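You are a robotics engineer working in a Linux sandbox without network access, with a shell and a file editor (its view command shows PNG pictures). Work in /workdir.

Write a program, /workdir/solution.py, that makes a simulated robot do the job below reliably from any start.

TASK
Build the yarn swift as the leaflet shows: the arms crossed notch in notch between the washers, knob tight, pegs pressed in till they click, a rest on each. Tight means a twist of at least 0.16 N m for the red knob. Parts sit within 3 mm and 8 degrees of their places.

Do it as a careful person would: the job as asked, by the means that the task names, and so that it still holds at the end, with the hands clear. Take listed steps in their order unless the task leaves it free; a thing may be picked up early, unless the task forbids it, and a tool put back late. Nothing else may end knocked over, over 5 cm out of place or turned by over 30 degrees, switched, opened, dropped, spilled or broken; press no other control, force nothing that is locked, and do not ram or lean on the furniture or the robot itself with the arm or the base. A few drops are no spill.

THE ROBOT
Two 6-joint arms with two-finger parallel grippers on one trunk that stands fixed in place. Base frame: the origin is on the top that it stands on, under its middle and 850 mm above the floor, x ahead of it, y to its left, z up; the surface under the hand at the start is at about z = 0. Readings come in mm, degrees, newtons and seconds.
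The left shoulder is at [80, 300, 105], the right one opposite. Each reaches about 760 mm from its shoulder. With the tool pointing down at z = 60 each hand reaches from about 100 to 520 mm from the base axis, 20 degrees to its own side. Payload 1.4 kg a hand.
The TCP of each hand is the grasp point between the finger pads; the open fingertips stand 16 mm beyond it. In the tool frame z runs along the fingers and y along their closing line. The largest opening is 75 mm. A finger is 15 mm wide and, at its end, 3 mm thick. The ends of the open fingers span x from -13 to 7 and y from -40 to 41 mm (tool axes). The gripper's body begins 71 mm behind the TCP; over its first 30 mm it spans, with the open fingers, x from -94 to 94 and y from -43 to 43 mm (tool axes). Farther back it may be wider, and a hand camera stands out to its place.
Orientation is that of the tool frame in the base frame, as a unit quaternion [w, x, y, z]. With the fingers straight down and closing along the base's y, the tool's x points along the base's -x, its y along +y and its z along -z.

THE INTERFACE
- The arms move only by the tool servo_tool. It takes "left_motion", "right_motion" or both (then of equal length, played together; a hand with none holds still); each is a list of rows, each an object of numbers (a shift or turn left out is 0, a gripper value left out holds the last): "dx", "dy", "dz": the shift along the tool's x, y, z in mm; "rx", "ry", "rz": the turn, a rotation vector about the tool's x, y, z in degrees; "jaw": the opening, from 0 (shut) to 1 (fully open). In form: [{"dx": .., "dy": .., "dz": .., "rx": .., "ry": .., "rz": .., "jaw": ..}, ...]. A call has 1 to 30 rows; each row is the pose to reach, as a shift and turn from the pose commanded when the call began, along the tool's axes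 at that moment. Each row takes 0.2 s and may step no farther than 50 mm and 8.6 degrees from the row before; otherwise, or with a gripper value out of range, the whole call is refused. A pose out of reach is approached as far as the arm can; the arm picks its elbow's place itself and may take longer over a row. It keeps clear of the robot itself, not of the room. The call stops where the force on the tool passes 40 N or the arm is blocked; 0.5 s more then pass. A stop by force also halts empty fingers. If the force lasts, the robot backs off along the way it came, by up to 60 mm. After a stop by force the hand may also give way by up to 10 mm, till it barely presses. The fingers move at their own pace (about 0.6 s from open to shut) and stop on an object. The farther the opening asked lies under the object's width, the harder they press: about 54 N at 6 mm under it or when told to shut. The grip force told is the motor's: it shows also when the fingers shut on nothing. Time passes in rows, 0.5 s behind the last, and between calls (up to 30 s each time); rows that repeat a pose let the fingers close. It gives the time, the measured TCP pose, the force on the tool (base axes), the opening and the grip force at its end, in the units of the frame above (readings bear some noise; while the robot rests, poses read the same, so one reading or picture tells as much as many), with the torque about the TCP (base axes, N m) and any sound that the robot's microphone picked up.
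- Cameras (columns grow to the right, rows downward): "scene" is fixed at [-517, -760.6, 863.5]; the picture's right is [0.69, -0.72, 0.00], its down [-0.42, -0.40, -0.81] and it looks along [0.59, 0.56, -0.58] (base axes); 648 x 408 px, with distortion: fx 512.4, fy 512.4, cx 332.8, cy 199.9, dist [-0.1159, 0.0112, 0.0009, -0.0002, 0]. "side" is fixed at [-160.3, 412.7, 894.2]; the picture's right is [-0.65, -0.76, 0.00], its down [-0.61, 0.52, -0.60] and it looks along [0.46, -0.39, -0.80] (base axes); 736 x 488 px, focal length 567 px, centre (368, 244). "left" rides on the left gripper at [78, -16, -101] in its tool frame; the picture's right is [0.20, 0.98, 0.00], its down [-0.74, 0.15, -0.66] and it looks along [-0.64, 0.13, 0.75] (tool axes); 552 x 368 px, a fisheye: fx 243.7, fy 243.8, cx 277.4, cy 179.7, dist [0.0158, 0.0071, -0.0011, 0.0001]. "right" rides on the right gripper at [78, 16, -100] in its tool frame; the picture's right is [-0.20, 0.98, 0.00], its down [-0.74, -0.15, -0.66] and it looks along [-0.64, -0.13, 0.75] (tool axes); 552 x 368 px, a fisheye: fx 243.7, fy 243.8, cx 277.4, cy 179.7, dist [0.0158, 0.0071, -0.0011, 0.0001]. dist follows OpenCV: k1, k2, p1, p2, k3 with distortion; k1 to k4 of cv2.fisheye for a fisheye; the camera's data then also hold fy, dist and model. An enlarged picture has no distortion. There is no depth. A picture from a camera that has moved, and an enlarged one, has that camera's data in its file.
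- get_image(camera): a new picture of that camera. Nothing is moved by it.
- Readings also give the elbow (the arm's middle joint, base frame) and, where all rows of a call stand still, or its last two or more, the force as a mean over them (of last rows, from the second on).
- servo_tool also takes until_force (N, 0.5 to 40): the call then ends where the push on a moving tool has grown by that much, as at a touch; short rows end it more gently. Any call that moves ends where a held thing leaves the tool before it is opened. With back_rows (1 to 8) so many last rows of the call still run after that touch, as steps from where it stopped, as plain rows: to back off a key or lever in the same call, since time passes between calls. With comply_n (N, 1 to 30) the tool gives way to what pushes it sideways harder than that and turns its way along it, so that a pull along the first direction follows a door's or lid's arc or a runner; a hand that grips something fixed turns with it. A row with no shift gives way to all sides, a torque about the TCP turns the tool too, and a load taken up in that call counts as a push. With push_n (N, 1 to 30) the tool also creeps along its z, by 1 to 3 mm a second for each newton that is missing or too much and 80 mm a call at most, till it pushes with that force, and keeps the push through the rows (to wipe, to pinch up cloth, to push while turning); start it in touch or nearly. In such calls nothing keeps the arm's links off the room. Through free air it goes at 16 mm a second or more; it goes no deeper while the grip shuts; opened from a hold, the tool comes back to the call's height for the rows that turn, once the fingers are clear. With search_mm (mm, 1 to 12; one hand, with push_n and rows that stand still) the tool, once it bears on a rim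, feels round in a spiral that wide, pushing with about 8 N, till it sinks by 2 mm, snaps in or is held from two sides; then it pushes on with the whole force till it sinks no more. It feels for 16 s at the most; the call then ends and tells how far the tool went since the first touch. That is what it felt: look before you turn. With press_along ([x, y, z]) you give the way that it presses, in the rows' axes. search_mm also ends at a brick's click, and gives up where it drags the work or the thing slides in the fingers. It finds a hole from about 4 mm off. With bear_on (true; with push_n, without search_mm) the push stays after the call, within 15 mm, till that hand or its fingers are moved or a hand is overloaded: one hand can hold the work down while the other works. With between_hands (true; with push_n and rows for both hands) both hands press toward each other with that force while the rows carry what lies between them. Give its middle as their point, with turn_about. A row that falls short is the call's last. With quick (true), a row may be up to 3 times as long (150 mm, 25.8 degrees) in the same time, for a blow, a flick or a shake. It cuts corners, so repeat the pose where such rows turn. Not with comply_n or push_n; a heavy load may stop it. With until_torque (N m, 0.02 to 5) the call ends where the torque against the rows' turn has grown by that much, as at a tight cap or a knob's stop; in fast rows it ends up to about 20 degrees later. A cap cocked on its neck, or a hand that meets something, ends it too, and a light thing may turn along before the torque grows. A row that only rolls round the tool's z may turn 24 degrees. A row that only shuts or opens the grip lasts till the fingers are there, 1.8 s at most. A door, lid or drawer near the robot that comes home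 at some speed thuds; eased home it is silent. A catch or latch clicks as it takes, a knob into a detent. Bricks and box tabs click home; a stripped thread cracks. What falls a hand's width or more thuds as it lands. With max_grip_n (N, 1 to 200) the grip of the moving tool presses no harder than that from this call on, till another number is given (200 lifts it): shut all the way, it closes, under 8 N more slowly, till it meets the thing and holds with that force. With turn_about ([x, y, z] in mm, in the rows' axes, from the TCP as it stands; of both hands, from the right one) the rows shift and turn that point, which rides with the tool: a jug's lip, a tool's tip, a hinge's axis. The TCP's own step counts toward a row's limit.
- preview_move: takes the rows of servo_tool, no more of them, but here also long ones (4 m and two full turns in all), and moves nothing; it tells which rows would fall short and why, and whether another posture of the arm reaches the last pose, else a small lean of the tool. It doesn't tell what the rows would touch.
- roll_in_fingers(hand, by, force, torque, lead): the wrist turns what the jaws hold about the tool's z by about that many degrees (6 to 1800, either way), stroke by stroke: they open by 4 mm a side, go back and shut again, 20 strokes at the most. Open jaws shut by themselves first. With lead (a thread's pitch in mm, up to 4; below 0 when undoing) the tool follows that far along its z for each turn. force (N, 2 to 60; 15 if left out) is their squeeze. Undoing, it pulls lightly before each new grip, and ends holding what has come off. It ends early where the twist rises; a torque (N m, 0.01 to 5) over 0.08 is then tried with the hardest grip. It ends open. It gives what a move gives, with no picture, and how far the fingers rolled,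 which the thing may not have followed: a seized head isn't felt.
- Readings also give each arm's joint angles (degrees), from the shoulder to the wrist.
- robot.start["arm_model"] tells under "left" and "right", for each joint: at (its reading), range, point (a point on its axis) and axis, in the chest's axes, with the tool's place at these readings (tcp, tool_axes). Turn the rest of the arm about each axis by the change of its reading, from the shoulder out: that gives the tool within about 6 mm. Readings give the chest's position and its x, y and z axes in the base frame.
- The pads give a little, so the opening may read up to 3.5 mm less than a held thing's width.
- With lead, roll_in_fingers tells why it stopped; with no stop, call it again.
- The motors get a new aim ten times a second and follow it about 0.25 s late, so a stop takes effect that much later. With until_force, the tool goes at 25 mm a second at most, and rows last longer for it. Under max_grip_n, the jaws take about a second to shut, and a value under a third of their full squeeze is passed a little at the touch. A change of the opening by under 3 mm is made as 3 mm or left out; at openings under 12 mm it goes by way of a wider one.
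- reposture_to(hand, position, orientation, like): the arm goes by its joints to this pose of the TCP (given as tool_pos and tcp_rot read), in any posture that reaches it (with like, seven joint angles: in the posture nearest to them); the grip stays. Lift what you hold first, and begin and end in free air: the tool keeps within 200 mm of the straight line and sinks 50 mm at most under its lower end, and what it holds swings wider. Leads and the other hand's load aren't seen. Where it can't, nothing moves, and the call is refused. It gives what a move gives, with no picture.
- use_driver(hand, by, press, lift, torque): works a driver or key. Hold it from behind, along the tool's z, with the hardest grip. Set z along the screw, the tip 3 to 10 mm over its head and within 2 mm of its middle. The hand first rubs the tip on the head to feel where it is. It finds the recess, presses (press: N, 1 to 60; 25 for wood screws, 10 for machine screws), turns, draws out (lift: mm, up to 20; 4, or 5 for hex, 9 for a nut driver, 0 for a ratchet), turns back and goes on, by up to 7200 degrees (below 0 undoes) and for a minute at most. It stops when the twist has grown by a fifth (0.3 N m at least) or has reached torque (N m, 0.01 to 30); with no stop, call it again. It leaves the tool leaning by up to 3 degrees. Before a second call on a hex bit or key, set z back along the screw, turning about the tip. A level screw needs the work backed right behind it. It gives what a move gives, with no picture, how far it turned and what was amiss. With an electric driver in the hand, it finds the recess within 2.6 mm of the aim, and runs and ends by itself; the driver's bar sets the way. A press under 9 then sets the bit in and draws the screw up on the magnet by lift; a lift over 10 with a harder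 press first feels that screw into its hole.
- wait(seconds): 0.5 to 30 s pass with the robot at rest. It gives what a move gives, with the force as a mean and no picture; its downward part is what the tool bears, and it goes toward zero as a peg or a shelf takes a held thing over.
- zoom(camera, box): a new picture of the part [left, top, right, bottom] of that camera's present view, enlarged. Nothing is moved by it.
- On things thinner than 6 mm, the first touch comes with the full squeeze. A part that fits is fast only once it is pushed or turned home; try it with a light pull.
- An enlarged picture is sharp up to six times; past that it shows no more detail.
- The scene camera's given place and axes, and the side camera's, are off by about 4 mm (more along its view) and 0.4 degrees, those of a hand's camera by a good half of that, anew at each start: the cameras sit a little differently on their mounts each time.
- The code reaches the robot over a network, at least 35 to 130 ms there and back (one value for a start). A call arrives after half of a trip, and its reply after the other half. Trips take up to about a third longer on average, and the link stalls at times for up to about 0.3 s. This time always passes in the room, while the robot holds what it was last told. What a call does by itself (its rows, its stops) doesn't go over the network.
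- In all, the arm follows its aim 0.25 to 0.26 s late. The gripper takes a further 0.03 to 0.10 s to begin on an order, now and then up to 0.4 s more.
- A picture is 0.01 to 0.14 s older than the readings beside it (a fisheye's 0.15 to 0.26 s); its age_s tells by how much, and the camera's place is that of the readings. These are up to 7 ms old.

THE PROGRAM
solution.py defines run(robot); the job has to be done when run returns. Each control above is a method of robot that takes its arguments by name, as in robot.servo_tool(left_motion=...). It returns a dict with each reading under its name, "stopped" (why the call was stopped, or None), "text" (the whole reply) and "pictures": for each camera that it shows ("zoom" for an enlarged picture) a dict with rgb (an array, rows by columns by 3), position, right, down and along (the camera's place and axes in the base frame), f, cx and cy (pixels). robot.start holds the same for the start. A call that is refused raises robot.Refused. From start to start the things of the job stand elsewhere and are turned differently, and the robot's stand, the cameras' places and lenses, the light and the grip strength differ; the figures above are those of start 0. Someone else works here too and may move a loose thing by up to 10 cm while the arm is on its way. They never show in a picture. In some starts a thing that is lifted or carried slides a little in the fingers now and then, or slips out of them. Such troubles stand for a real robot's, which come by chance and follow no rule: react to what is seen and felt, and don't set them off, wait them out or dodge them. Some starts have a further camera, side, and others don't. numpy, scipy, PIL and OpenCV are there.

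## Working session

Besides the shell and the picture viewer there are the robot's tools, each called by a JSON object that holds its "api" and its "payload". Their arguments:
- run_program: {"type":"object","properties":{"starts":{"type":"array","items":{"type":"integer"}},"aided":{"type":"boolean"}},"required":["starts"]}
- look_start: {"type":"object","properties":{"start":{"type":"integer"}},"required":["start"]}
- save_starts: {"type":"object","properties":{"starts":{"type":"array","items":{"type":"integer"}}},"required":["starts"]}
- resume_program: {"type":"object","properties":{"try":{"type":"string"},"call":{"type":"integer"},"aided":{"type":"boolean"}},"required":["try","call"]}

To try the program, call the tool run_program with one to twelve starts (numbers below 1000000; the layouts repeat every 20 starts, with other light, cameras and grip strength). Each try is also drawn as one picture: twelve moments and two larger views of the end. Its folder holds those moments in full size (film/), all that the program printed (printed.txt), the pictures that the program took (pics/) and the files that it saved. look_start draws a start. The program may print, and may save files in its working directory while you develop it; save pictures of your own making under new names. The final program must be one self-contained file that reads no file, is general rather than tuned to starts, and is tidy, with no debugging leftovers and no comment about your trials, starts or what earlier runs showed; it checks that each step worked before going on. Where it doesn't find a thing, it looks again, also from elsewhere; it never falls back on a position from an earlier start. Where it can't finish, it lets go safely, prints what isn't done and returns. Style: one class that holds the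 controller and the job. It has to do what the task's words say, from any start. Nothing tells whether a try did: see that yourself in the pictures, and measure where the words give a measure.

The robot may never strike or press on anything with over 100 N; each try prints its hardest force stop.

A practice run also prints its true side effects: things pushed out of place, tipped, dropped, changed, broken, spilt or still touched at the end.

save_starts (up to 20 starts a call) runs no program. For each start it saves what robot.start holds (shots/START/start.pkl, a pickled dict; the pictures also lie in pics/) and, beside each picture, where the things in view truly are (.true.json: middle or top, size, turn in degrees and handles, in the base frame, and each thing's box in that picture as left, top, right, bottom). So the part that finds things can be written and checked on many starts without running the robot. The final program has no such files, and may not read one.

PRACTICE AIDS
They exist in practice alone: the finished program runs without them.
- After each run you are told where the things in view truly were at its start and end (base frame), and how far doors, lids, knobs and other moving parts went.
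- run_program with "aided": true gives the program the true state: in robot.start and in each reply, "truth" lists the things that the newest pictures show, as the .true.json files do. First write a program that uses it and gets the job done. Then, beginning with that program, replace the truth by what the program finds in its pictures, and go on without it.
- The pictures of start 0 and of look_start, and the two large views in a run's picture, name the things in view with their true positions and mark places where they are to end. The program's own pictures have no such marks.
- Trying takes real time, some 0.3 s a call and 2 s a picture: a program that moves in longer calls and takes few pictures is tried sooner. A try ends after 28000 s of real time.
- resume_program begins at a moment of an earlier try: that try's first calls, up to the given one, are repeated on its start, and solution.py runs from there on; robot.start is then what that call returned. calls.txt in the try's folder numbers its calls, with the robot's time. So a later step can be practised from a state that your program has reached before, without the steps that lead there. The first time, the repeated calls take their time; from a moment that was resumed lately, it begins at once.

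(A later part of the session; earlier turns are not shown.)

View /workdir/runs/045_start117/film.png

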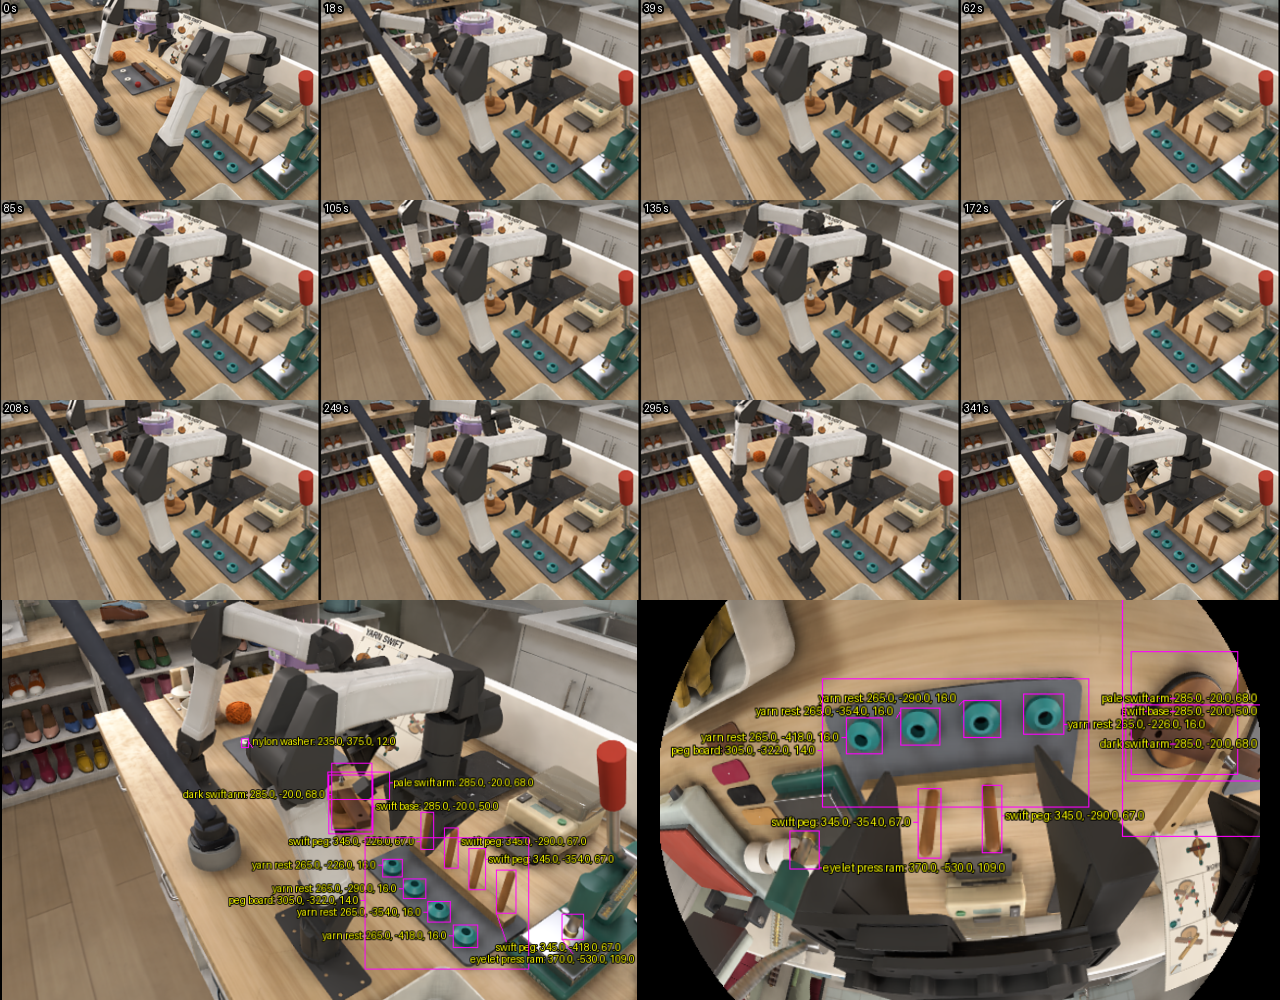

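```bash
cd /workdir && wc -l src/*.py && cat dev/build.sh && diff -u dev/bak043/find.py src/find.py; diff -u dev/bak043/core.py src/core.py; diff -u dev/bak043/see.py src/see.py
```

```text
  174 src/core.py
  245 src/find.py
  703 src/job.py
  171 src/move.py
  243 src/see.py
 1536 total
#!/bin/bash
# dev/build.sh [final] : concatenates the sources; without "final" the logging patch is appended (stdin: extra code)
cd /workdir
{ cat src/core.py; echo; echo; cat src/see.py; for n in find move job; do echo; cat src/$n.py; done
  if [ "$1" != final ]; then echo; echo; cat dev/log.py; cat; fi; } > solution.py
python3 -m py_compile solution.py
--- dev/bak043/find.py	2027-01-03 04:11:22.216756491 +0000
+++ src/find.py	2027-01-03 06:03:42.556190424 +0000
@@ -5,7 +5,7 @@
     HELD = (1.2, .6, 2, .7, 2, .7)
 
     def new_part(self, name, pose):
-        play = self.STRAYED if self.surveyed else self.RESTING
+        play = self.STRAYED if self.homes else self.RESTING
         return Bag(number=next(self.numbers), name=name, shape=KINDS[name].shape, pose=pose, attitude=pose,
                    play=play, hand=None, parent=None, seat=None, match=0, seen=0)
 
@@ -31,9 +31,9 @@
             part.pose = part.parent.pose @ part.seat
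 
     def level(self, part):
-        """Lays a loose part flat on its support, or on the table if it was seen to lie that low."""
+        """Lays a loose part flat on its usual support, unless it was seen to lie clearly higher or lower."""
         (x, y, z), yaw = (part.pose - part.attitude)[:3, 3], heading((part.pose @ inv(part.attitude))[:, 0])
-        self.place(part, nudged(part.attitude, (x, y, -self.BOARD * (z < -self.BOARD / 2)), (0, 0, yaw)))
+        self.place(part, nudged(part.attitude, (x, y, z * (abs(z) > 4)), (0, 0, yaw)))
 
     def sweep(self, view, part, signs, shifts=((0,), (0,), (0,)), turns=((0,), (0,), (0,)), about=None):
         """Gives a part that move, out of a grid, which lays the outlines of these signs best on the picture."""
@@ -161,9 +161,9 @@
             return [frame((0, 0, self.BOARD), (0, 0, yaw)) for yaw in range(0, 180, 2)]
         return [frame((0, 0, {'base': 0, 'peg': self.RACK}.get(name, self.BOARD)))]
 
-    def candidates(self, view, name, most):
-        """The likeliest poses for parts of this kind that are not known yet."""
-        alike, room, sort = self.likeness(view, name), self.parent_in_camera(view), KINDS[name]
+    def candidates(self, view, name, most, looks=None):
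+        """The likeliest poses for parts of this kind that are not known yet, by its own looks or by another's."""
+        alike, room, sort = self.likeness(view, looks or name), self.parent_in_camera(view), KINDS[looks or name]
 
         def seen_at(points):
             points = carried(room, points.reshape(-1, 3)).reshape(points.shape)
@@ -200,5 +200,46 @@
                 if self.missing(name) < 0 or not self.is_there(part):
                     self.parts.remove(part)
 
+    def find_arm(self, view, name):
+        """Adds to the known parts an arm that has strayed, whichever face it lies on."""
+        guesses = self.candidates(view, name, 2)
+        if name == 'dark arm':
+            guesses += self.candidates(view, name, 2, looks='dark bar')
+        for arm in guesses:
+            self.parts.append(arm)
+            if self.find_face(view, arm) and not self.clashes(arm):
+                return
+            self.parts.remove(arm)
+
+    def find_face(self, view, arm):
+        """Tries an arm on each of its four faces and keeps the best; tells whether that fits the picture."""
+        start, tries = self.belief(view.hand), []
+        for roll in (0, 90, -90, 180):
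+            arm.pose = arm.attitude = self.rolled(arm.pose, roll)
+            self.track(view, 13, [arm])
+            self.track(view, 7, [arm, *self.nearby(view, self.SIGHT)])
+            tries.append((arm.match - .03 * bool(roll), arm.attitude, self.belief(view.hand)))
+            self.believe(view.hand, start)
+        _, arm.attitude, belief = max(tries, key=lambda each: each[0])
+        self.believe(view.hand, belief)
+        self.track(view, 4, [arm])
+        return self.matches(arm)
+
+    def rolled(self, pose, roll):
+        """An arm's pose at the place of this one, resting on the board with this roll about its length."""
+        (x, y, _), height = carried(pose, (0, 0, 9)), np.abs(direction(roll)[:2]) @ (9, 15)
+        level = frame((x, y, self.BOARD + height), (0, 0, heading(pose[:, 0])))
+        return level @ frame(turn=(roll, 0, 0)) @ frame((0, 0, -9))
+
+    def clashes(self, part):
+        """Whether another small part or arm lies where this one is thought to."""
+        def covers(one, two):
+            here, there = (carried(each.pose, (each.shape.low + each.shape.high) / 2) for each in (one, two))
+            point = carried(inv(one.pose), (*there[:2], here[2]))
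+            return (point > one.shape.low - 6).all() and (point < one.shape.high + 6).all()
+
+        return any(covers(part, other) or covers(other, part)
+                   for other in self.loose() if other is not part and 'base' not in (part.name, other.name))
+
     def missing(self, name):
         return self.COUNT.get(name, 1) - sum(part.name == name for part in self.parts)
--- dev/bak043/core.py	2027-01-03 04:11:22.216726061 +0000
+++ src/core.py	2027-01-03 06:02:46.457200409 +0000
@@ -157,6 +157,10 @@
                    width=32, spot=(0, 0, 7.5), depth=10.5, rise=16, leans=(25, 32, 18, 39), squeeze=30),
     'dark arm': kind(arm_shape(notch_up=True), (.36, -.25, 4.4), (.13, .13, .6), **ARM),
     'pale arm': kind(arm_shape(notch_up=False), (.13, -.27, 5.3), (.1, .14, .4), **ARM),
+    'dark bar': kind(None, (.36, -.25, 4.4), (.13, .13, .6),  # how the dark arm looks when its holes do not show
+                     [(side * x, y, 12) for x, y in ((25, 0), (60, 5), (95, -5), (122, 5), (126, -5))
+                      for side in (-1, 1)],
+                     [*product((-100, 0, 100), (-30, 30), (12,)), *product((-141, -136, 136, 141), (0,), (12,))]),
     'knob': kind(turned_shape([(10.15, 0), (10.15, 7.1), (14.7, 7.9), (14.7, 19.9), (12, 23.15)], slack=.55),
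                  (1., -.05, 4.4), (.35, .13, .7), ring(8, 12), ring(26, 12),
                  width=29, spot=(0, 0, 13.5), depth=6, rise=26, leans=(25, 32, 18, 39), squeeze=30),
--- dev/bak043/see.py	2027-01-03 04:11:22.216851201 +0000
+++ src/see.py	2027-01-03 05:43:51.384306412 +0000
@@ -8,8 +8,7 @@
         self.robot = robot
         self.now, self.heard = robot.start, ''
         self.left, self.right = self.new_hand('left'), self.new_hand('right')
-        self.parts, self.numbers = [], count()
-        self.surveyed = self.tight = False
+        self.parts, self.numbers, self.homes, self.tight = [], count(), {}, False
 
     def new_hand(self, side):
         model, chest = self.now['arm_model'][side], np.array(self.now['chest position'])
```

```bash
cd /workdir && diff -u dev/bak043/job.py src/job.py; diff -u dev/bak043/move.py src/move.py
```

```text
--- dev/bak043/job.py	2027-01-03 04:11:22.216809281 +0000
+++ src/job.py	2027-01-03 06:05:26.999659128 +0000
@@ -28,7 +28,7 @@
                 self.discover(hand.first_view, names[:2])
             self.search(hand, names + ['base'])
             self.park(hand)
-        self.surveyed = True
+        self.homes = {part.name: part.pose for part in self.parts}
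 
     def search(self, hand, names):
         """Looks from one viewpoint after another for as long as a part of these kinds is missing."""
@@ -37,8 +37,11 @@
                 return
             if self.go_to_viewpoint(hand, number):
                 view = self.picture(hand)
-                self.discover(view, names)
-                self.discover(view, names)
+                if self.homes and 'arm' in names[0]:
+                    self.find_arm(view, names[0])
+                else:
+                    self.discover(view, names)
+                    self.discover(view, names)
 
     def go_to_viewpoint(self, hand, number):
         options = [(up, nudged(self.viewpoint(hand, number), (0, 0, up))) for up in (0, 40)]
@@ -75,8 +78,7 @@
             self.place(part, guess.pose if 'arm' in part.name else nudged(start.pose, (guess.pose - start.pose)[:3, 3]))
             part.attitude = guess.attitude
             self.track(view, 45 if guess is start else 10, [part])
-            if self.is_there(part) and all(norm((other.pose - part.pose)[:3, 3]) > 25
-                                           for other in self.loose() if other is not part):
+            if self.is_there(part) and not self.clashes(part):
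                 return
         self.place(part, start.pose)
         part.attitude = start.attitude
@@ -424,6 +426,9 @@
         self.seek(name)
         if not self.loose(name):
             raise RuntimeError(f'no loose {name} is to be seen')
+        if 'arm' in name and slant(self.loose(name)[0].pose) > 45:
+            self.tip_over(self.loose(name)[0])
+            return False
         if name in ('pale arm', 'peg', 'rest'):
             self.bring_round(self.left if name == 'pale arm' else self.right, name)
         _, hand, part, lean = self.plan(name)
@@ -471,6 +476,61 @@
         self.set_jaws(hand, KINDS[part.name].width + 14)
         self.slide(hand, (0, 0, rise), pace=8)
 
+    def tipping_grip(self, hand, arm, width):
+        """The tool's pose for taking an arm by its upper half; none if there is no room."""
+        middle, yaw = carried(arm.pose, (0, 0, 9)), heading(arm.pose[:, 0])
+        poses = [frame(middle, (0, 0, yaw + turn)) @ pointing((33, 0, 0), 0, 10) @ frame((0, 0, -16))
+                 for turn in (0, 180)]
+        options = [(self.lean_cost(hand, pose), pose) for pose in poses]
+        return self.best_stance(hand, options, 45, gripper_shape(width + 12).skin, [arm])[1]
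+
+    def tipping_place(self, hand, arm, held, rolls):
+        """The tool's pose for leaning a held arm over, to one of these rolls, on a free part of the board."""
+        options = []
+        for x, y, turn, roll in product(range(-60, 61, 20), range(-40, 41, 20), range(0, 360, 30), rolls):
+            pose = self.rolled(nudged(self.homes['dark arm'], (x, y, 0), (0, 0, turn)), roll) @ inv(held)
+            options.append((self.lean_cost(hand, pose) / 4 + np.hypot(x, y) / 60, pose))
+        skin = np.vstack([gripper_shape(40).skin, carried(held, arm.shape.skin)])
+        return self.best_stance(hand, options, 45, skin, [arm])[1]
+
+    def tip_over(self, arm):
+        """Takes an arm that lies on a wrong face back to the board, and lets it fall on to the next face."""
+        hand = self.left if self.homes['dark arm'][1, 3] > 0 else self.right
+        self.park(self.other(hand))
+        for up in (60, 30, None):
+            roll = heading(arm.pose[2, [2, 1]])
+            width, rolls = (18, [np.sign(roll) * 42]) if abs(roll) < 135 else (30, [111, -111])
+            take = self.tipping_grip(hand, arm, width)
+            if take is None or up is None:
+                break
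+            self.travel(hand, nudged(take, (0, 0, up)), width + 12)
+            if not self.find_face(self.picture(hand), arm):
+                self.parts.remove(arm)
+            if arm not in self.parts or slant(arm.pose) < 45:
+                return
+        leave = None if take is None else self.tipping_place(hand, arm, inv(take) @ arm.pose, rolls)
+        if leave is None:
+            raise RuntimeError(f'there is no room to turn the {arm.name} the right way up')
+        if self.off_by(hand, nudged(take, (0, 0, 30))) > 15:
+            return
+        self.settle(hand, nudged(take, (0, 0, 22)), 1.2)
+        self.lower(hand, take)
+        self.set_jaws(hand, 0)
+        if abs(self.read(hand, 'width') - width) < 5:
+            hand.held, arm.hand, arm.pose = arm, hand, inv(take) @ arm.pose
+            self.slide(hand, (0, 0, 45), pace=8)
+            if not self.travel(hand, nudged(leave, (0, 0, 45))):
+                leave = take
+                self.travel(hand, nudged(leave, (0, 0, 45)))
+            self.settle(hand, nudged(leave, (0, 0, 15)), 2)
+            self.lower(hand, leave)
+            self.set_jaws(hand, width + 5)
+            self.slide(hand, -30 * leave[:3, 2])
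+        hand.held = None
+        self.parts.remove(arm)
+        self.set_jaws(hand, width + 12)
+        self.slide(hand, (0, 0, 50), pace=10)
+
     def other(self, hand):
         return self.right if hand is self.left else self.left
 
```

```bash
cd /workdir && cat src/find.py
```

```text
    # Finding and following the parts

    RESTING = (10, 10, .5, .5, .5, 10)
    STRAYED = (10, 10, 5, .5, .5, 10)  # on its board or on the table beside it
    HELD = (1.2, .6, 2, .7, 2, .7)

    def new_part(self, name, pose):
        play = self.STRAYED if self.homes else self.RESTING
        return Bag(number=next(self.numbers), name=name, shape=KINDS[name].shape, pose=pose, attitude=pose,
                   play=play, hand=None, parent=None, seat=None, match=0, seen=0)

    def loose(self, name=None):
        return [part for part in self.parts
                if part.parent is None and part.hand is None and name in (None, part.name)]

    def mounted(self, *names):
        return [part for part in self.parts if part.parent is not None and (not names or part.name in names)]

    def place(self, part, pose):
        """Gives a part a new pose; what is mounted on it goes along."""
        move = pose @ inv(part.pose)
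        for kin in self.family(part):
            kin.pose = move @ kin.pose

    def spin_cross(self, angle):
        self.place(self.base, nudged(self.base.pose, turn=(0, 0, angle)))

    def reseat(self):
        """Forgets how the mounted parts seemed to dip and lean."""
        for part in self.family(self.base)[1:]:
            part.pose = part.parent.pose @ part.seat

    def level(self, part):
        """Lays a loose part flat on its usual support, unless it was seen to lie clearly higher or lower."""
        (x, y, z), yaw = (part.pose - part.attitude)[:3, 3], heading((part.pose @ inv(part.attitude))[:, 0])
        self.place(part, nudged(part.attitude, (x, y, z * (abs(z) > 4)), (0, 0, yaw)))

    def sweep(self, view, part, signs, shifts=((0,), (0,), (0,)), turns=((0,), (0,), (0,)), about=None):
        """Gives a part that move, out of a grid, which lays the outlines of these signs best on the picture."""
        outlines = [(sign.pose, self.outline(view, sign, self.in_sight(view))) for sign in signs]
        edges = np.vstack([np.c_[carried(pose, e[:, :3]), e[:, 3:] @ pose[:3, :3].T] for pose, e in outlines])
        if len(edges) < 20:
            return
        parent = self.parent_in_camera(view, part)
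        moves = np.array([nudged(np.eye(4), move[:3], move[3:], part.pose[:3, 3] if about is None else about)
                          for move in product(*shifts, *turns)])
        blur = max(1.3, .8 * view.focal[0] / np.median(norm(carried(parent, edges[:, :3]), axis=1)))
        travel = norm(carried(moves, edges[::10, :3]) - edges[::10, :3], axis=-1).mean(1)
        best = np.argmax(self.edge_scores(view, parent @ moves, edges, blur) - .003 * travel)
        self.place(part, moves[best] @ part.pose)

    def in_sight(self, view):
        return [part for part in self.parts if (part.hand is None or part.hand is view.hand) and self.in_picture(
            view, carried(self.parent_in_camera(view, part) @ part.pose, part.shape.skin[::5])).any()]

    def nearby(self, view, distance):
        return [part for part in self.in_sight(view) if norm(
            carried(self.parent_in_camera(view, part) @ part.pose, part.shape.skin), axis=1).min() < distance]

    def belief(self, hand):
        return hand.bias, hand.doubt, [part.pose for part in self.parts]

    def believe(self, hand, belief):
        hand.bias, hand.doubt, poses = belief
        for part, pose in zip(self.parts, poses):
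            part.pose = pose

    def track(self, view, reach, only):
        """Finds these parts again within reach of where they were; each one's match tells if it is there."""
        hand, grid = view.hand, np.linspace(-reach, reach, 2 * round(reach / 1.2) + 1)
        before = {part.number: part.pose for part in self.parts}
        visible = self.in_sight(view)
        parts = [part for part in self.parts if part in only and any(kin in visible for kin in self.family(part))]
        for part in self.parts:
            part.match = part.seen = 0
        for part in parts:
            if part.hand is hand:
                slips = np.arange(-12, 13, 1.2) if reach > 20 else np.arange(-5, 6)
                self.sweep(view, part, [part], (slips, (-1, 0, 1), slips), ((0,), 1.5 * slips, (0,)), about=np.zeros(3))
            elif part.parent is None:
                self.level(part)
                signs = [kin for kin in self.family(part) if kin is part or reach < 5 or kin.name in ('washer', 'knob')]
                if part not in visible:
                    signs = self.family(part)
                yaws = np.arange(-3, 4, 1.5) if 'arm' in part.name else (0,)
                self.sweep(view, part, signs, (grid, grid, (0,)), ((0,), (0,), yaws))
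        self.track_cross(view, [part for part in parts if part.parent], min(reach, 12))
        belief = self.belief(hand)
        self.fit(view, parts, self.in_sight(view))
        found = [part for part in parts if self.matches(part)]
        if len(found) < len(parts):
            self.believe(hand, belief)
            self.fit(view, found, self.in_sight(view))
        for part in self.parts:
            if not self.is_there(self.lineage(part)[-1]):
                part.pose = before[part.number]

    def track_cross(self, view, parts, reach):
        """Finds how the mounted arms have swung and dipped, and how the pegs lean."""
        arms, dips = [part for part in parts if 'arm' in part.name], np.arange(-4.5, 4.6, .5)
        if arms:
            self.sweep(view, self.base, arms, turns=((0,), (0,), np.arange(-reach - 2, reach + 2.1, .5)))
            self.sweep(view, self.mounted('dark arm')[0], arms, turns=(dips, dips, (-1, -.5, 0, .5, 1)))
        for peg in parts:
            if peg.name == 'peg':
                self.sweep(view, peg, [peg], turns=(dips, dips, (0,)))

    @staticmethod
    def matches(part):
        return part.seen > 20 and part.match > .5

    def is_there(self, part):
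        """Whether the last look showed the part where it is thought to be; the base may show by what is on it."""
        seen = sum(kin.seen for kin in self.family(part))
        return self.matches(part) or seen > 100 and sum(kin.seen * kin.match for kin in self.family(part)) > .68 * seen

    def likeness(self, view, name):
        """For each pixel, how much it looks like this kind of part; for an arm, like one of its holes."""
        image, marks = view.image, 1
        if 'arm' in name:
            image = cv2.morphologyEx(image, cv2.MORPH_CLOSE, cv2.getStructuringElement(cv2.MORPH_ELLIPSE, (19, 19)))
            marks = np.clip((1 - view.image.sum(-1) / (image.sum(-1) + 1) - .15) / .25, 0, 1)
        if name == 'washer':
            marks = np.clip(cv2.morphologyEx(np.log(image[..., 2] + 8), cv2.MORPH_TOPHAT, np.ones((55, 55))) / .3, 0, 1)
        red, green, blue = np.moveaxis(np.log(image + 8), -1, 0)
        colour = np.stack([red - green, blue - green, (red + green + blue) / 3], -1)
        alike = np.exp(-(((colour - KINDS[name].colour) / KINDS[name].spread) ** 2).sum(-1) / 4) * marks
        return cv2.dilate(alike.astype(np.float32), np.ones((7, 7) if 'arm' in name else (1, 1)))

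    def brightness(self, view, arm):
        """How bright an arm's top looks; not a number if it is hardly in sight."""
        top = list(product(range(-126, 127, 3), (-11, -4, 4, 11), (18,)))
        points = carried(self.parent_in_camera(view) @ arm.pose, top)
        shown = self.in_picture(view, points) & ~self.hidden(view, points, [view.fingers, *self.in_sight(view)])
        if shown.sum() <= 24:
            return np.nan
        return np.median(self.colours(view.image, self.project(view, points[shown])[None])[..., 1])

    def cross_evidence(self, view):
        """How far the last fit speaks for the cross standing as it is thought to, or against it."""
        cross = self.family(self.mounted('dark arm')[0])
        shades = [self.brightness(view, part) for part in cross if 'arm' in part.name]
        swapped = len(shades) == 2 and shades[1] < 1.25 * shades[0]
        return sum(part.seen * (part.match - .55) for part in cross) - 400 * swapped

    def find_cross(self, view):
        """Tries the cross at every angle, and keeps the one that fits the picture best."""
        self.reseat()
        start, tries = self.belief(view.hand), [(-np.inf, self.belief(view.hand))]
        for angle in range(-160, 181, 20):
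            self.spin_cross(angle)
            self.track(view, 10, self.family(self.base))
            if self.is_there(self.base):
                tries.append((self.cross_evidence(view) - 30 * bool(angle) - abs(angle) / 10, self.belief(view.hand)))
            self.believe(view.hand, start)
        self.believe(view.hand, max(tries, key=lambda each: each[0])[1])

    def attitudes(self, name):
        """The ways in which a part may rest, over the origin."""
        if 'arm' in name:
            return [frame((0, 0, self.BOARD), (0, 0, yaw)) for yaw in range(0, 180, 2)]
        return [frame((0, 0, {'base': 0, 'peg': self.RACK}.get(name, self.BOARD)))]

    def candidates(self, view, name, most, looks=None):
        """The likeliest poses for parts of this kind that are not known yet, by its own looks or by another's."""
        alike, room, sort = self.likeness(view, looks or name), self.parent_in_camera(view), KINDS[looks or name]

        def seen_at(points):
            points = carried(room, points.reshape(-1, 3)).reshape(points.shape)
            return self.colours(alike, self.project(view, points)) * self.in_picture(view, points, 0)

        table = np.dstack([*np.mgrid[90:540:3, -600:600:3], np.zeros((150, 400))])
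        table = table[:, np.abs(table[0, :, 1] - inv(room)[1, 3]) < self.SIGHT]
        ranked = []
        for attitude in self.attitudes(name):
            points = carried(attitude, np.vstack([sort.body, sort.around]))
            spots = table[seen_at(table + points[0]) > .3]
            if len(spots):
                values = seen_at(spots[:30000, None] + points)
                around = values[:, len(sort.body):].sum(1) / max(1, len(sort.around))
                scores = values[:, :len(sort.body)].mean(1) - around
                ranked += [(score, spot, attitude) for score, spot in zip(scores, spots) if score > .35]
        found, taken = [], []
        for _, spot, attitude in sorted(ranked, key=lambda entry: -entry[0]):
            if len(found) < most and all(norm(spot - other) > 20 for other in taken):
                taken.append(spot)
                part = self.new_part(name, frame(spot) @ attitude)
                body = carried(room @ part.pose, sort.body)
                if self.hidden(view, body, self.in_sight(view) + found).mean() < .5:
                    found.append(part)
        return found

    def discover(self, view, names):
        """Adds to the known parts those of these kinds that the picture shows."""
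        new = {name: self.candidates(view, name, self.missing(name) + 2) for name in names if self.missing(name)}
        self.parts += [part for parts in new.values() for part in parts]
        self.track(view, 7, self.nearby(view, self.SIGHT))
        for name, parts in new.items():
            for part in sorted(parts, key=lambda part: part.match * np.sqrt(part.seen)):
                if self.missing(name) < 0 or not self.is_there(part):
                    self.parts.remove(part)

    def find_arm(self, view, name):
        """Adds to the known parts an arm that has strayed, whichever face it lies on."""
        guesses = self.candidates(view, name, 2)
        if name == 'dark arm':
            guesses += self.candidates(view, name, 2, looks='dark bar')
        for arm in guesses:
            self.parts.append(arm)
            if self.find_face(view, arm) and not self.clashes(arm):
                return
            self.parts.remove(arm)

    def find_face(self, view, arm):
        """Tries an arm on each of its four faces and keeps the best; tells whether that fits the picture."""
        start, tries = self.belief(view.hand), []
        for roll in (0, 90, -90, 180):
            arm.pose = arm.attitude = self.rolled(arm.pose, roll)
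            self.track(view, 13, [arm])
            self.track(view, 7, [arm, *self.nearby(view, self.SIGHT)])
            tries.append((arm.match - .03 * bool(roll), arm.attitude, self.belief(view.hand)))
            self.believe(view.hand, start)
        _, arm.attitude, belief = max(tries, key=lambda each: each[0])
        self.believe(view.hand, belief)
        self.track(view, 4, [arm])
        return self.matches(arm)

    def rolled(self, pose, roll):
        """An arm's pose at the place of this one, resting on the board with this roll about its length."""
        (x, y, _), height = carried(pose, (0, 0, 9)), np.abs(direction(roll)[:2]) @ (9, 15)
        level = frame((x, y, self.BOARD + height), (0, 0, heading(pose[:, 0])))
        return level @ frame(turn=(roll, 0, 0)) @ frame((0, 0, -9))

    def clashes(self, part):
        """Whether another small part or arm lies where this one is thought to."""
        def covers(one, two):
            here, there = (carried(each.pose, (each.shape.low + each.shape.high) / 2) for each in (one, two))
            point = carried(inv(one.pose), (*there[:2], here[2]))
            return (point > one.shape.low - 6).all() and (point < one.shape.high + 6).all()

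        return any(covers(part, other) or covers(other, part)
                   for other in self.loose() if other is not part and 'base' not in (part.name, other.name))

    def missing(self, name):
        return self.COUNT.get(name, 1) - sum(part.name == name for part in self.parts)
```

```bash
cd /workdir && sed -n 1,300p src/job.py
```

```text
    # Looking round

    VIEWPOINTS = [((230, 300, 168), 0, 0), ((330, 280, 165), 0, 20), ((215, 140, 168), -48, 0),
                  ((275, 20, 170), -52, 20), ((330, 130, 190), -30, 25), ((200, 10, 190), -65, 20),
                  ((260, 390, 160), 20, 5), ((380, -20, 200), -45, 35)]

    def viewpoint(self, hand, number):
        (x, y, z), yaw, lean = self.VIEWPOINTS[number]
        side = np.sign(hand.foot[1])
        return pointing((x, side * y, z), side * yaw, lean)

    def picture(self, hand, points=None):
        """A new view from a hand's camera: all of it, or enlarged round these points of the room."""
        if points is None:
            return self.view_of(hand, self.robot.get_image(camera=hand.side)['pictures'][hand.side])
        pixels = self.project(hand.first_view, carried(inv(self.tool(hand) @ hand.mount), points))
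        half = np.clip(np.ptp(pixels, axis=0).max() / 2 + 12, 46, 130)
        middle = np.clip((pixels.min(0) + pixels.max(0)) / 2, half, np.array(hand.first_view.image.shape[1::-1]) - half)
        box = [int(edge) for edge in (*(middle - half), *(middle + half))]
        return self.view_of(hand, self.robot.zoom(camera=hand.side, box=box)['pictures']['zoom'])

    def survey(self):
        for hand, names in ((self.left, ['dark arm', 'pale arm', 'washer', 'knob']), (self.right, ['rest', 'peg'])):
            self.slide(hand, (-15, 0, 15), pace=15)
            self.travel(hand, self.viewpoint(hand, 0), 75)
            self.calibrate(self.picture(hand, carried(self.tool(hand), gripper_shape(75).edges[:, :3])))
            if hand is self.left:
                self.discover(hand.first_view, names[:2])
            self.search(hand, names + ['base'])
            self.park(hand)
        self.homes = {part.name: part.pose for part in self.parts}

    def search(self, hand, names):
        """Looks from one viewpoint after another for as long as a part of these kinds is missing."""
        for number in range(len(self.VIEWPOINTS)):
            if not any(self.missing(name) for name in names):
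                return
            if self.go_to_viewpoint(hand, number):
                view = self.picture(hand)
                if self.homes and 'arm' in names[0]:
                    self.find_arm(view, names[0])
                else:
                    self.discover(view, names)
                    self.discover(view, names)

    def go_to_viewpoint(self, hand, number):
        options = [(up, nudged(self.viewpoint(hand, number), (0, 0, up))) for up in (0, 40)]
        pose = self.best_stance(hand, options, 0, self.skin_of(hand, 100))[1] if number else options[0][1]
        return pose is not None and self.travel(hand, pose)

    def park(self, hand):
        if norm(self.meant(hand) - self.viewpoint(hand, 0)) > 25:
            self.travel(hand, self.viewpoint(hand, 0))

    def spot(self, hand, part):
        """Looks whether a part is still about where it was, and finds it anew if it is in the picture."""
        view = self.picture(hand)
        self.track(view, 10, [part, *self.nearby(view, 230)])
        if not self.is_there(part):
            self.relocate(view, part)
            self.reseat()
            self.track(view, 6, [part, *self.nearby(view, 230)])
        if hand.held and not self.matches(hand.held):
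            self.track(view, 45, [hand.held])
            self.track(view, 6, [part, *self.nearby(view, 230)])
        crossed = part is self.base and self.mounted('dark arm')
        if crossed and (not self.is_there(part) or self.cross_evidence(view) < -15):
            self.find_cross(view)
            self.track(view, 4, [part, *self.nearby(view, 230)])
        return self.is_there(part)

    def relocate(self, view, part):
        """Seeks a part that was moved: by its outline round the old place, then by its colour all over the picture."""
        start, others = Bag(pose=part.pose, attitude=part.attitude), self.parts
        self.parts = [other for other in others if other is not part and (other.parent is None or part.name != 'base')]
        guesses, self.parts = self.candidates(view, part.name, 3), others
        for guess in start, *guesses:
            self.place(part, guess.pose if 'arm' in part.name else nudged(start.pose, (guess.pose - start.pose)[:3, 3]))
            part.attitude = guess.attitude
            self.track(view, 45 if guess is start else 10, [part])
            if self.is_there(part) and not self.clashes(part):
                return
        self.place(part, start.pose)
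        part.attitude = start.attitude

    @property
    def base(self):
        return next(part for part in self.parts if part.name == 'base')

    def find_base(self):
        for number, hand in product((2, 3, 4, 5, 7), (self.left, self.right)):
            self.park(self.other(hand))
            if self.go_to_viewpoint(hand, number) and self.spot(hand, self.base):
                return
        raise RuntimeError('the base is not to be seen')

    # Planning the steps

    @staticmethod
    def grip(name, yaw, lean):
        """The tool's pose on a part, in the part's frame."""
        sort = KINDS[name]
        return frame(turn=(0, 0, yaw)) @ pointing(sort.spot, 0, lean) @ frame((0, 0, -sort.depth))

    def places(self, name):
        """The free places for such a part: its parent, where its foot goes there, and how far above it enters."""
        if name == 'peg':
            places = [Bag(parent=arm, at=(x, 0, 7), entry=11)
                      for arm in self.mounted('dark arm', 'pale arm') for x in (-112, 112)]
        elif name == 'rest':
            places = [Bag(parent=peg, at=(0, 0, 11), entry=88) for peg in self.mounted('peg')]
        else:
            z = {'washer': 77 if self.mounted('washer') else 50, 'knob': 94.5}.get(name, 59)
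            return [Bag(parent=self.base, at=(0, 0, z), entry=(92 if name == 'pale arm' else 101) - z)]
        return [place for place in places if not any(
            part.parent is place.parent and norm(part.seat[:3, 3] - place.at) < 50 for part in self.mounted(name))]

    def lean_cost(self, hand, pose, best=0):
        return ((self.turned_from_radial(hand, pose) - best) / 45) ** 2

    @staticmethod
    def stretch_cost(hand, point, easy):
        return (max(0, norm((point - hand.foot)[:2]) - easy) / 30) ** 2

    def pick_stance(self, hand, part, lean):
        sort = KINDS[part.name]
        yaws = (0, 180) if 'arm' in part.name else range(0, 360, 15)
        poses = [part.pose @ self.grip(part.name, yaw, lean) for yaw in yaws]
        stretch = self.stretch_cost(hand, part.pose[:3, 3], 330)
        options = [(self.lean_cost(hand, pose) + stretch, pose)
                   for pose in poses if abs(self.turned_from_radial(hand, pose)) < 130]
        return self.best_stance(hand, options, sort.rise + 25, gripper_shape(sort.width + 18).skin, [part])

    def on_place(self, name, place, yaw, up=0):
        """A part's pose this far up the way into its place. At an arm's end it leans as the arm will dip."""
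        at = carried(place.parent.pose, np.add(place.at, (0, 0, min(up, place.entry))))
        if name == 'pale arm':
            yaw += wrapped(heading(self.mounted('dark arm')[0].pose[:, 0]) - yaw, 90)
        lean = np.cross(self.base.pose[:3, 3] - at, (0, 0, self.DIP.get(name, 0) / 112))
        return frame(at + (0, 0, max(0, up - place.entry)), lean) @ frame(turn=(0, 0, yaw))

    def put_stance(self, hand, name, held, place):
        """The cost and tool pose for putting a part, held so in the tool frame, on this place."""
        at = carried(place.parent.pose, place.at)
        yaws, best, weight = np.arange(0, 360, 7.5), 0, 1
        if name == 'dark arm':
            best, weight = -45 * np.sign(hand.foot[1]), 4
        if name == 'pale arm':
            yaws = heading(self.mounted('dark arm')[0].pose[:, 0]) + np.array([-90, 90])
        if name == 'peg':
            yaws, weight = [heading(self.base.pose[:3, 3] - at) - heading(-inv(held)[:3, 0])], 4
        stretch = self.stretch_cost(hand, at, 420 if place.parent is self.base else 320)
        poses = [self.on_place(name, place, yaw) @ inv(held) for yaw in yaws]
        options = [(self.lean_cost(hand, pose, best) * weight + stretch, pose)
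                   for pose in poses if abs(self.turned_from_radial(hand, pose)) < 80]
        skin, ignored = gripper_shape(KINDS[name].width + 10).skin, [place.parent]
        if place.parent is self.base:
            ignored += self.mounted()
        if 'arm' in name:
            skin = np.vstack([skin, carried(held, KINDS[name].shape.skin)])
        return self.best_stance(hand, options, place.entry + 14, skin, ignored)

    def best_place(self, hand, name, held):
        return min(((*self.put_stance(hand, name, held, place), place) for place in self.places(name)),
                   key=lambda option: option[0])

    def plan(self, name):
        """The cheapest way to mount a part of this kind, as (cost, hand, part, lean)."""
        best = np.inf, None, None, None
        for part in sorted(self.loose(name), key=lambda part: norm(part.pose[:3, 3] - self.base.pose[:3, 3])):
            for hand, (rank, lean) in product((self.left, self.right), enumerate(KINDS[name].leans)):
                if rank < best[0] and norm(part.pose[:3, 3] - hand.foot) < 540:
                    cost = self.best_place(hand, name, inv(self.grip(name, 0, lean)))[0]
                    if cost < np.inf:
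                        cost += self.pick_stance(hand, part, lean)[0] + 2 * rank
                    best = min(best, (cost, hand, part, lean), key=lambda option: option[0])
            if best[0] < np.inf:
                break
        return best

    # Handling

    def holds(self, hand, name):
        return abs(self.read(hand, 'width') - KINDS[name].width) < 5 and self.read(hand, 'grasp_force') > 3

    def line_up(self, hand, goal, watched, points, within, coming=(0, 0, 8)):
        """Settles at the goal, a function of the parts' poses, till a close look agrees."""
        for _ in range(5):
            self.settle(hand, goal(), min(within * .8, 2), coming)
            view = self.picture(hand, points())
            self.track(view, 4, watched)
            if not self.is_there(watched[0]):
                self.reseat()
                self.track(view, 4, watched)
            if not self.is_there(watched[0]):
                return False
            if self.off_by(hand, goal()) < within:
                break
        return self.off_by(hand, goal()) < within + 1.5

    def fetch(self, hand, part, lean):
        """Picks a loose part up; tells whether the hand holds it."""
        sort = KINDS[part.name]
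        for _ in range(3):
            pose = self.pick_stance(hand, part, lean)[1]
            if pose is None:
                return False
            grip = inv(part.pose) @ pose
            if not self.travel(hand, nudged(pose, (0, 0, sort.rise + 25)), sort.width + 18):
                return False
            if not self.spot(hand, part):
                self.parts.remove(part)
                return False
            if norm((part.pose @ grip - pose)[:3, 3]) < 18:
                break
        points = part.shape.skin[np.abs(part.shape.skin[:, 0]) < 60]
        if not self.line_up(hand, lambda: nudged(part.pose @ grip, (0, 0, sort.rise)), [part],
                            lambda: carried(part.pose, points), 1.5):
            part.play = self.STRAYED
            return False
        if self.slide(hand, (0, 0, (part.pose @ grip - self.tool(hand))[2, 3])) > 7:
            self.slide(hand, (0, 0, sort.rise + 25), pace=8)
            return False
        gripped, taken_at = self.tool(hand), self.joints(hand)
        self.set_jaws(hand, 0, sort.squeeze)
        if self.holds(hand, part.name):
            part.origin, part.taken_at = part.pose, taken_at
            part.pose = part.seat = frame((inv(gripped) @ part.pose - inv(grip))[:3, 3] * [1, 0, 1]) @ inv(grip)
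            hand.held, part.hand, part.play, part.miss = part, hand, self.HELD, np.zeros(3)
            self.slide(hand, (0, 0, 14), pace=4)
            self.slide(hand, (0, 0, sort.rise), pace=10)
        return self.still_held(hand)

    def still_held(self, hand):
        if hand.held and self.holds(hand, hand.held.name):
            return True
        if hand.held:
            self.parts.remove(hand.held)
        hand.held = None
        self.set_jaws(hand, 60)
        self.slide(hand, (0, 0, 25), pace=10)
        return False

    def put(self, hand):
        """Puts the held part on its place; tells whether it was let go there."""
        part = hand.held
        for attempt in range(6):
            _, pose, place = self.best_place(hand, part.name, part.pose)
            if pose is None:
                return False
            yaw, parent = heading((pose @ part.pose)[:, 0]), place.parent

            def above(up):
                return nudged(self.on_place(part.name, place, yaw, up), -part.miss) @ inv(part.pose)

            def beside(up):
                return nudged(above(place.entry), self.sidestep(hand, place, above(place.entry), up) + (0, 0, up))

            def points():
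                return np.vstack([carried(parent.pose, np.add(place.at, [*ring(32, 0), *ring(9, place.entry)])),
                                  carried(self.tool(hand) @ part.pose, ring(22, 10))])

            self.travel(hand, beside(16))
            if not self.still_held(hand):
                return False
            if not self.spot(hand, self.base):
                self.find_base()
                continue
            if self.off_by(hand, beside(16)) > 25:
                continue
            hides = part.name in ('dark arm', 'pale arm', 'rest')
            within = 5 if hides else .8 if part.name == 'peg' else 1.1
            coming, watched = (beside(6) - beside(-2))[:3, 3], [parent, part, self.base, *self.mounted()]
            if not self.line_up(hand, lambda: beside(6), watched, points, within, coming):
                continue
            if hides:
                self.follow(hand, [beside(12), above(place.entry + 12)])
                self.settle(hand, above(place.entry + 6), .7)
            if not self.still_held(hand):
                return False
            if self.insert(hand, part, place, above):
                self.let_go(hand, place)
                return True
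            if 'pop' in self.heard and parent.name == 'peg':
                self.unmount(parent)
                return False
            if part.name != 'peg':
                part.miss = .7 * direction(135 * attempt)
        return False

    def unmount(self, part):
        part.parent, part.seat, part.attitude, part.play = None, None, part.pose, self.RESTING

    def sidestep(self, hand, place, pose, up):
        """Where to wait beside the way in: off a post that the part would hide; a peg on the line of sight."""
        if hand.held.name in ('dark arm', 'pale arm', 'rest'):
            return -34 * np.sign(hand.mount[1, 3]) * pose[:3, 1]
        if hand.held.name != 'peg':
            return np.zeros(3)
        sight = pose[:3, :3] @ (hand.mount - hand.held.pose)[:3, 3]
```

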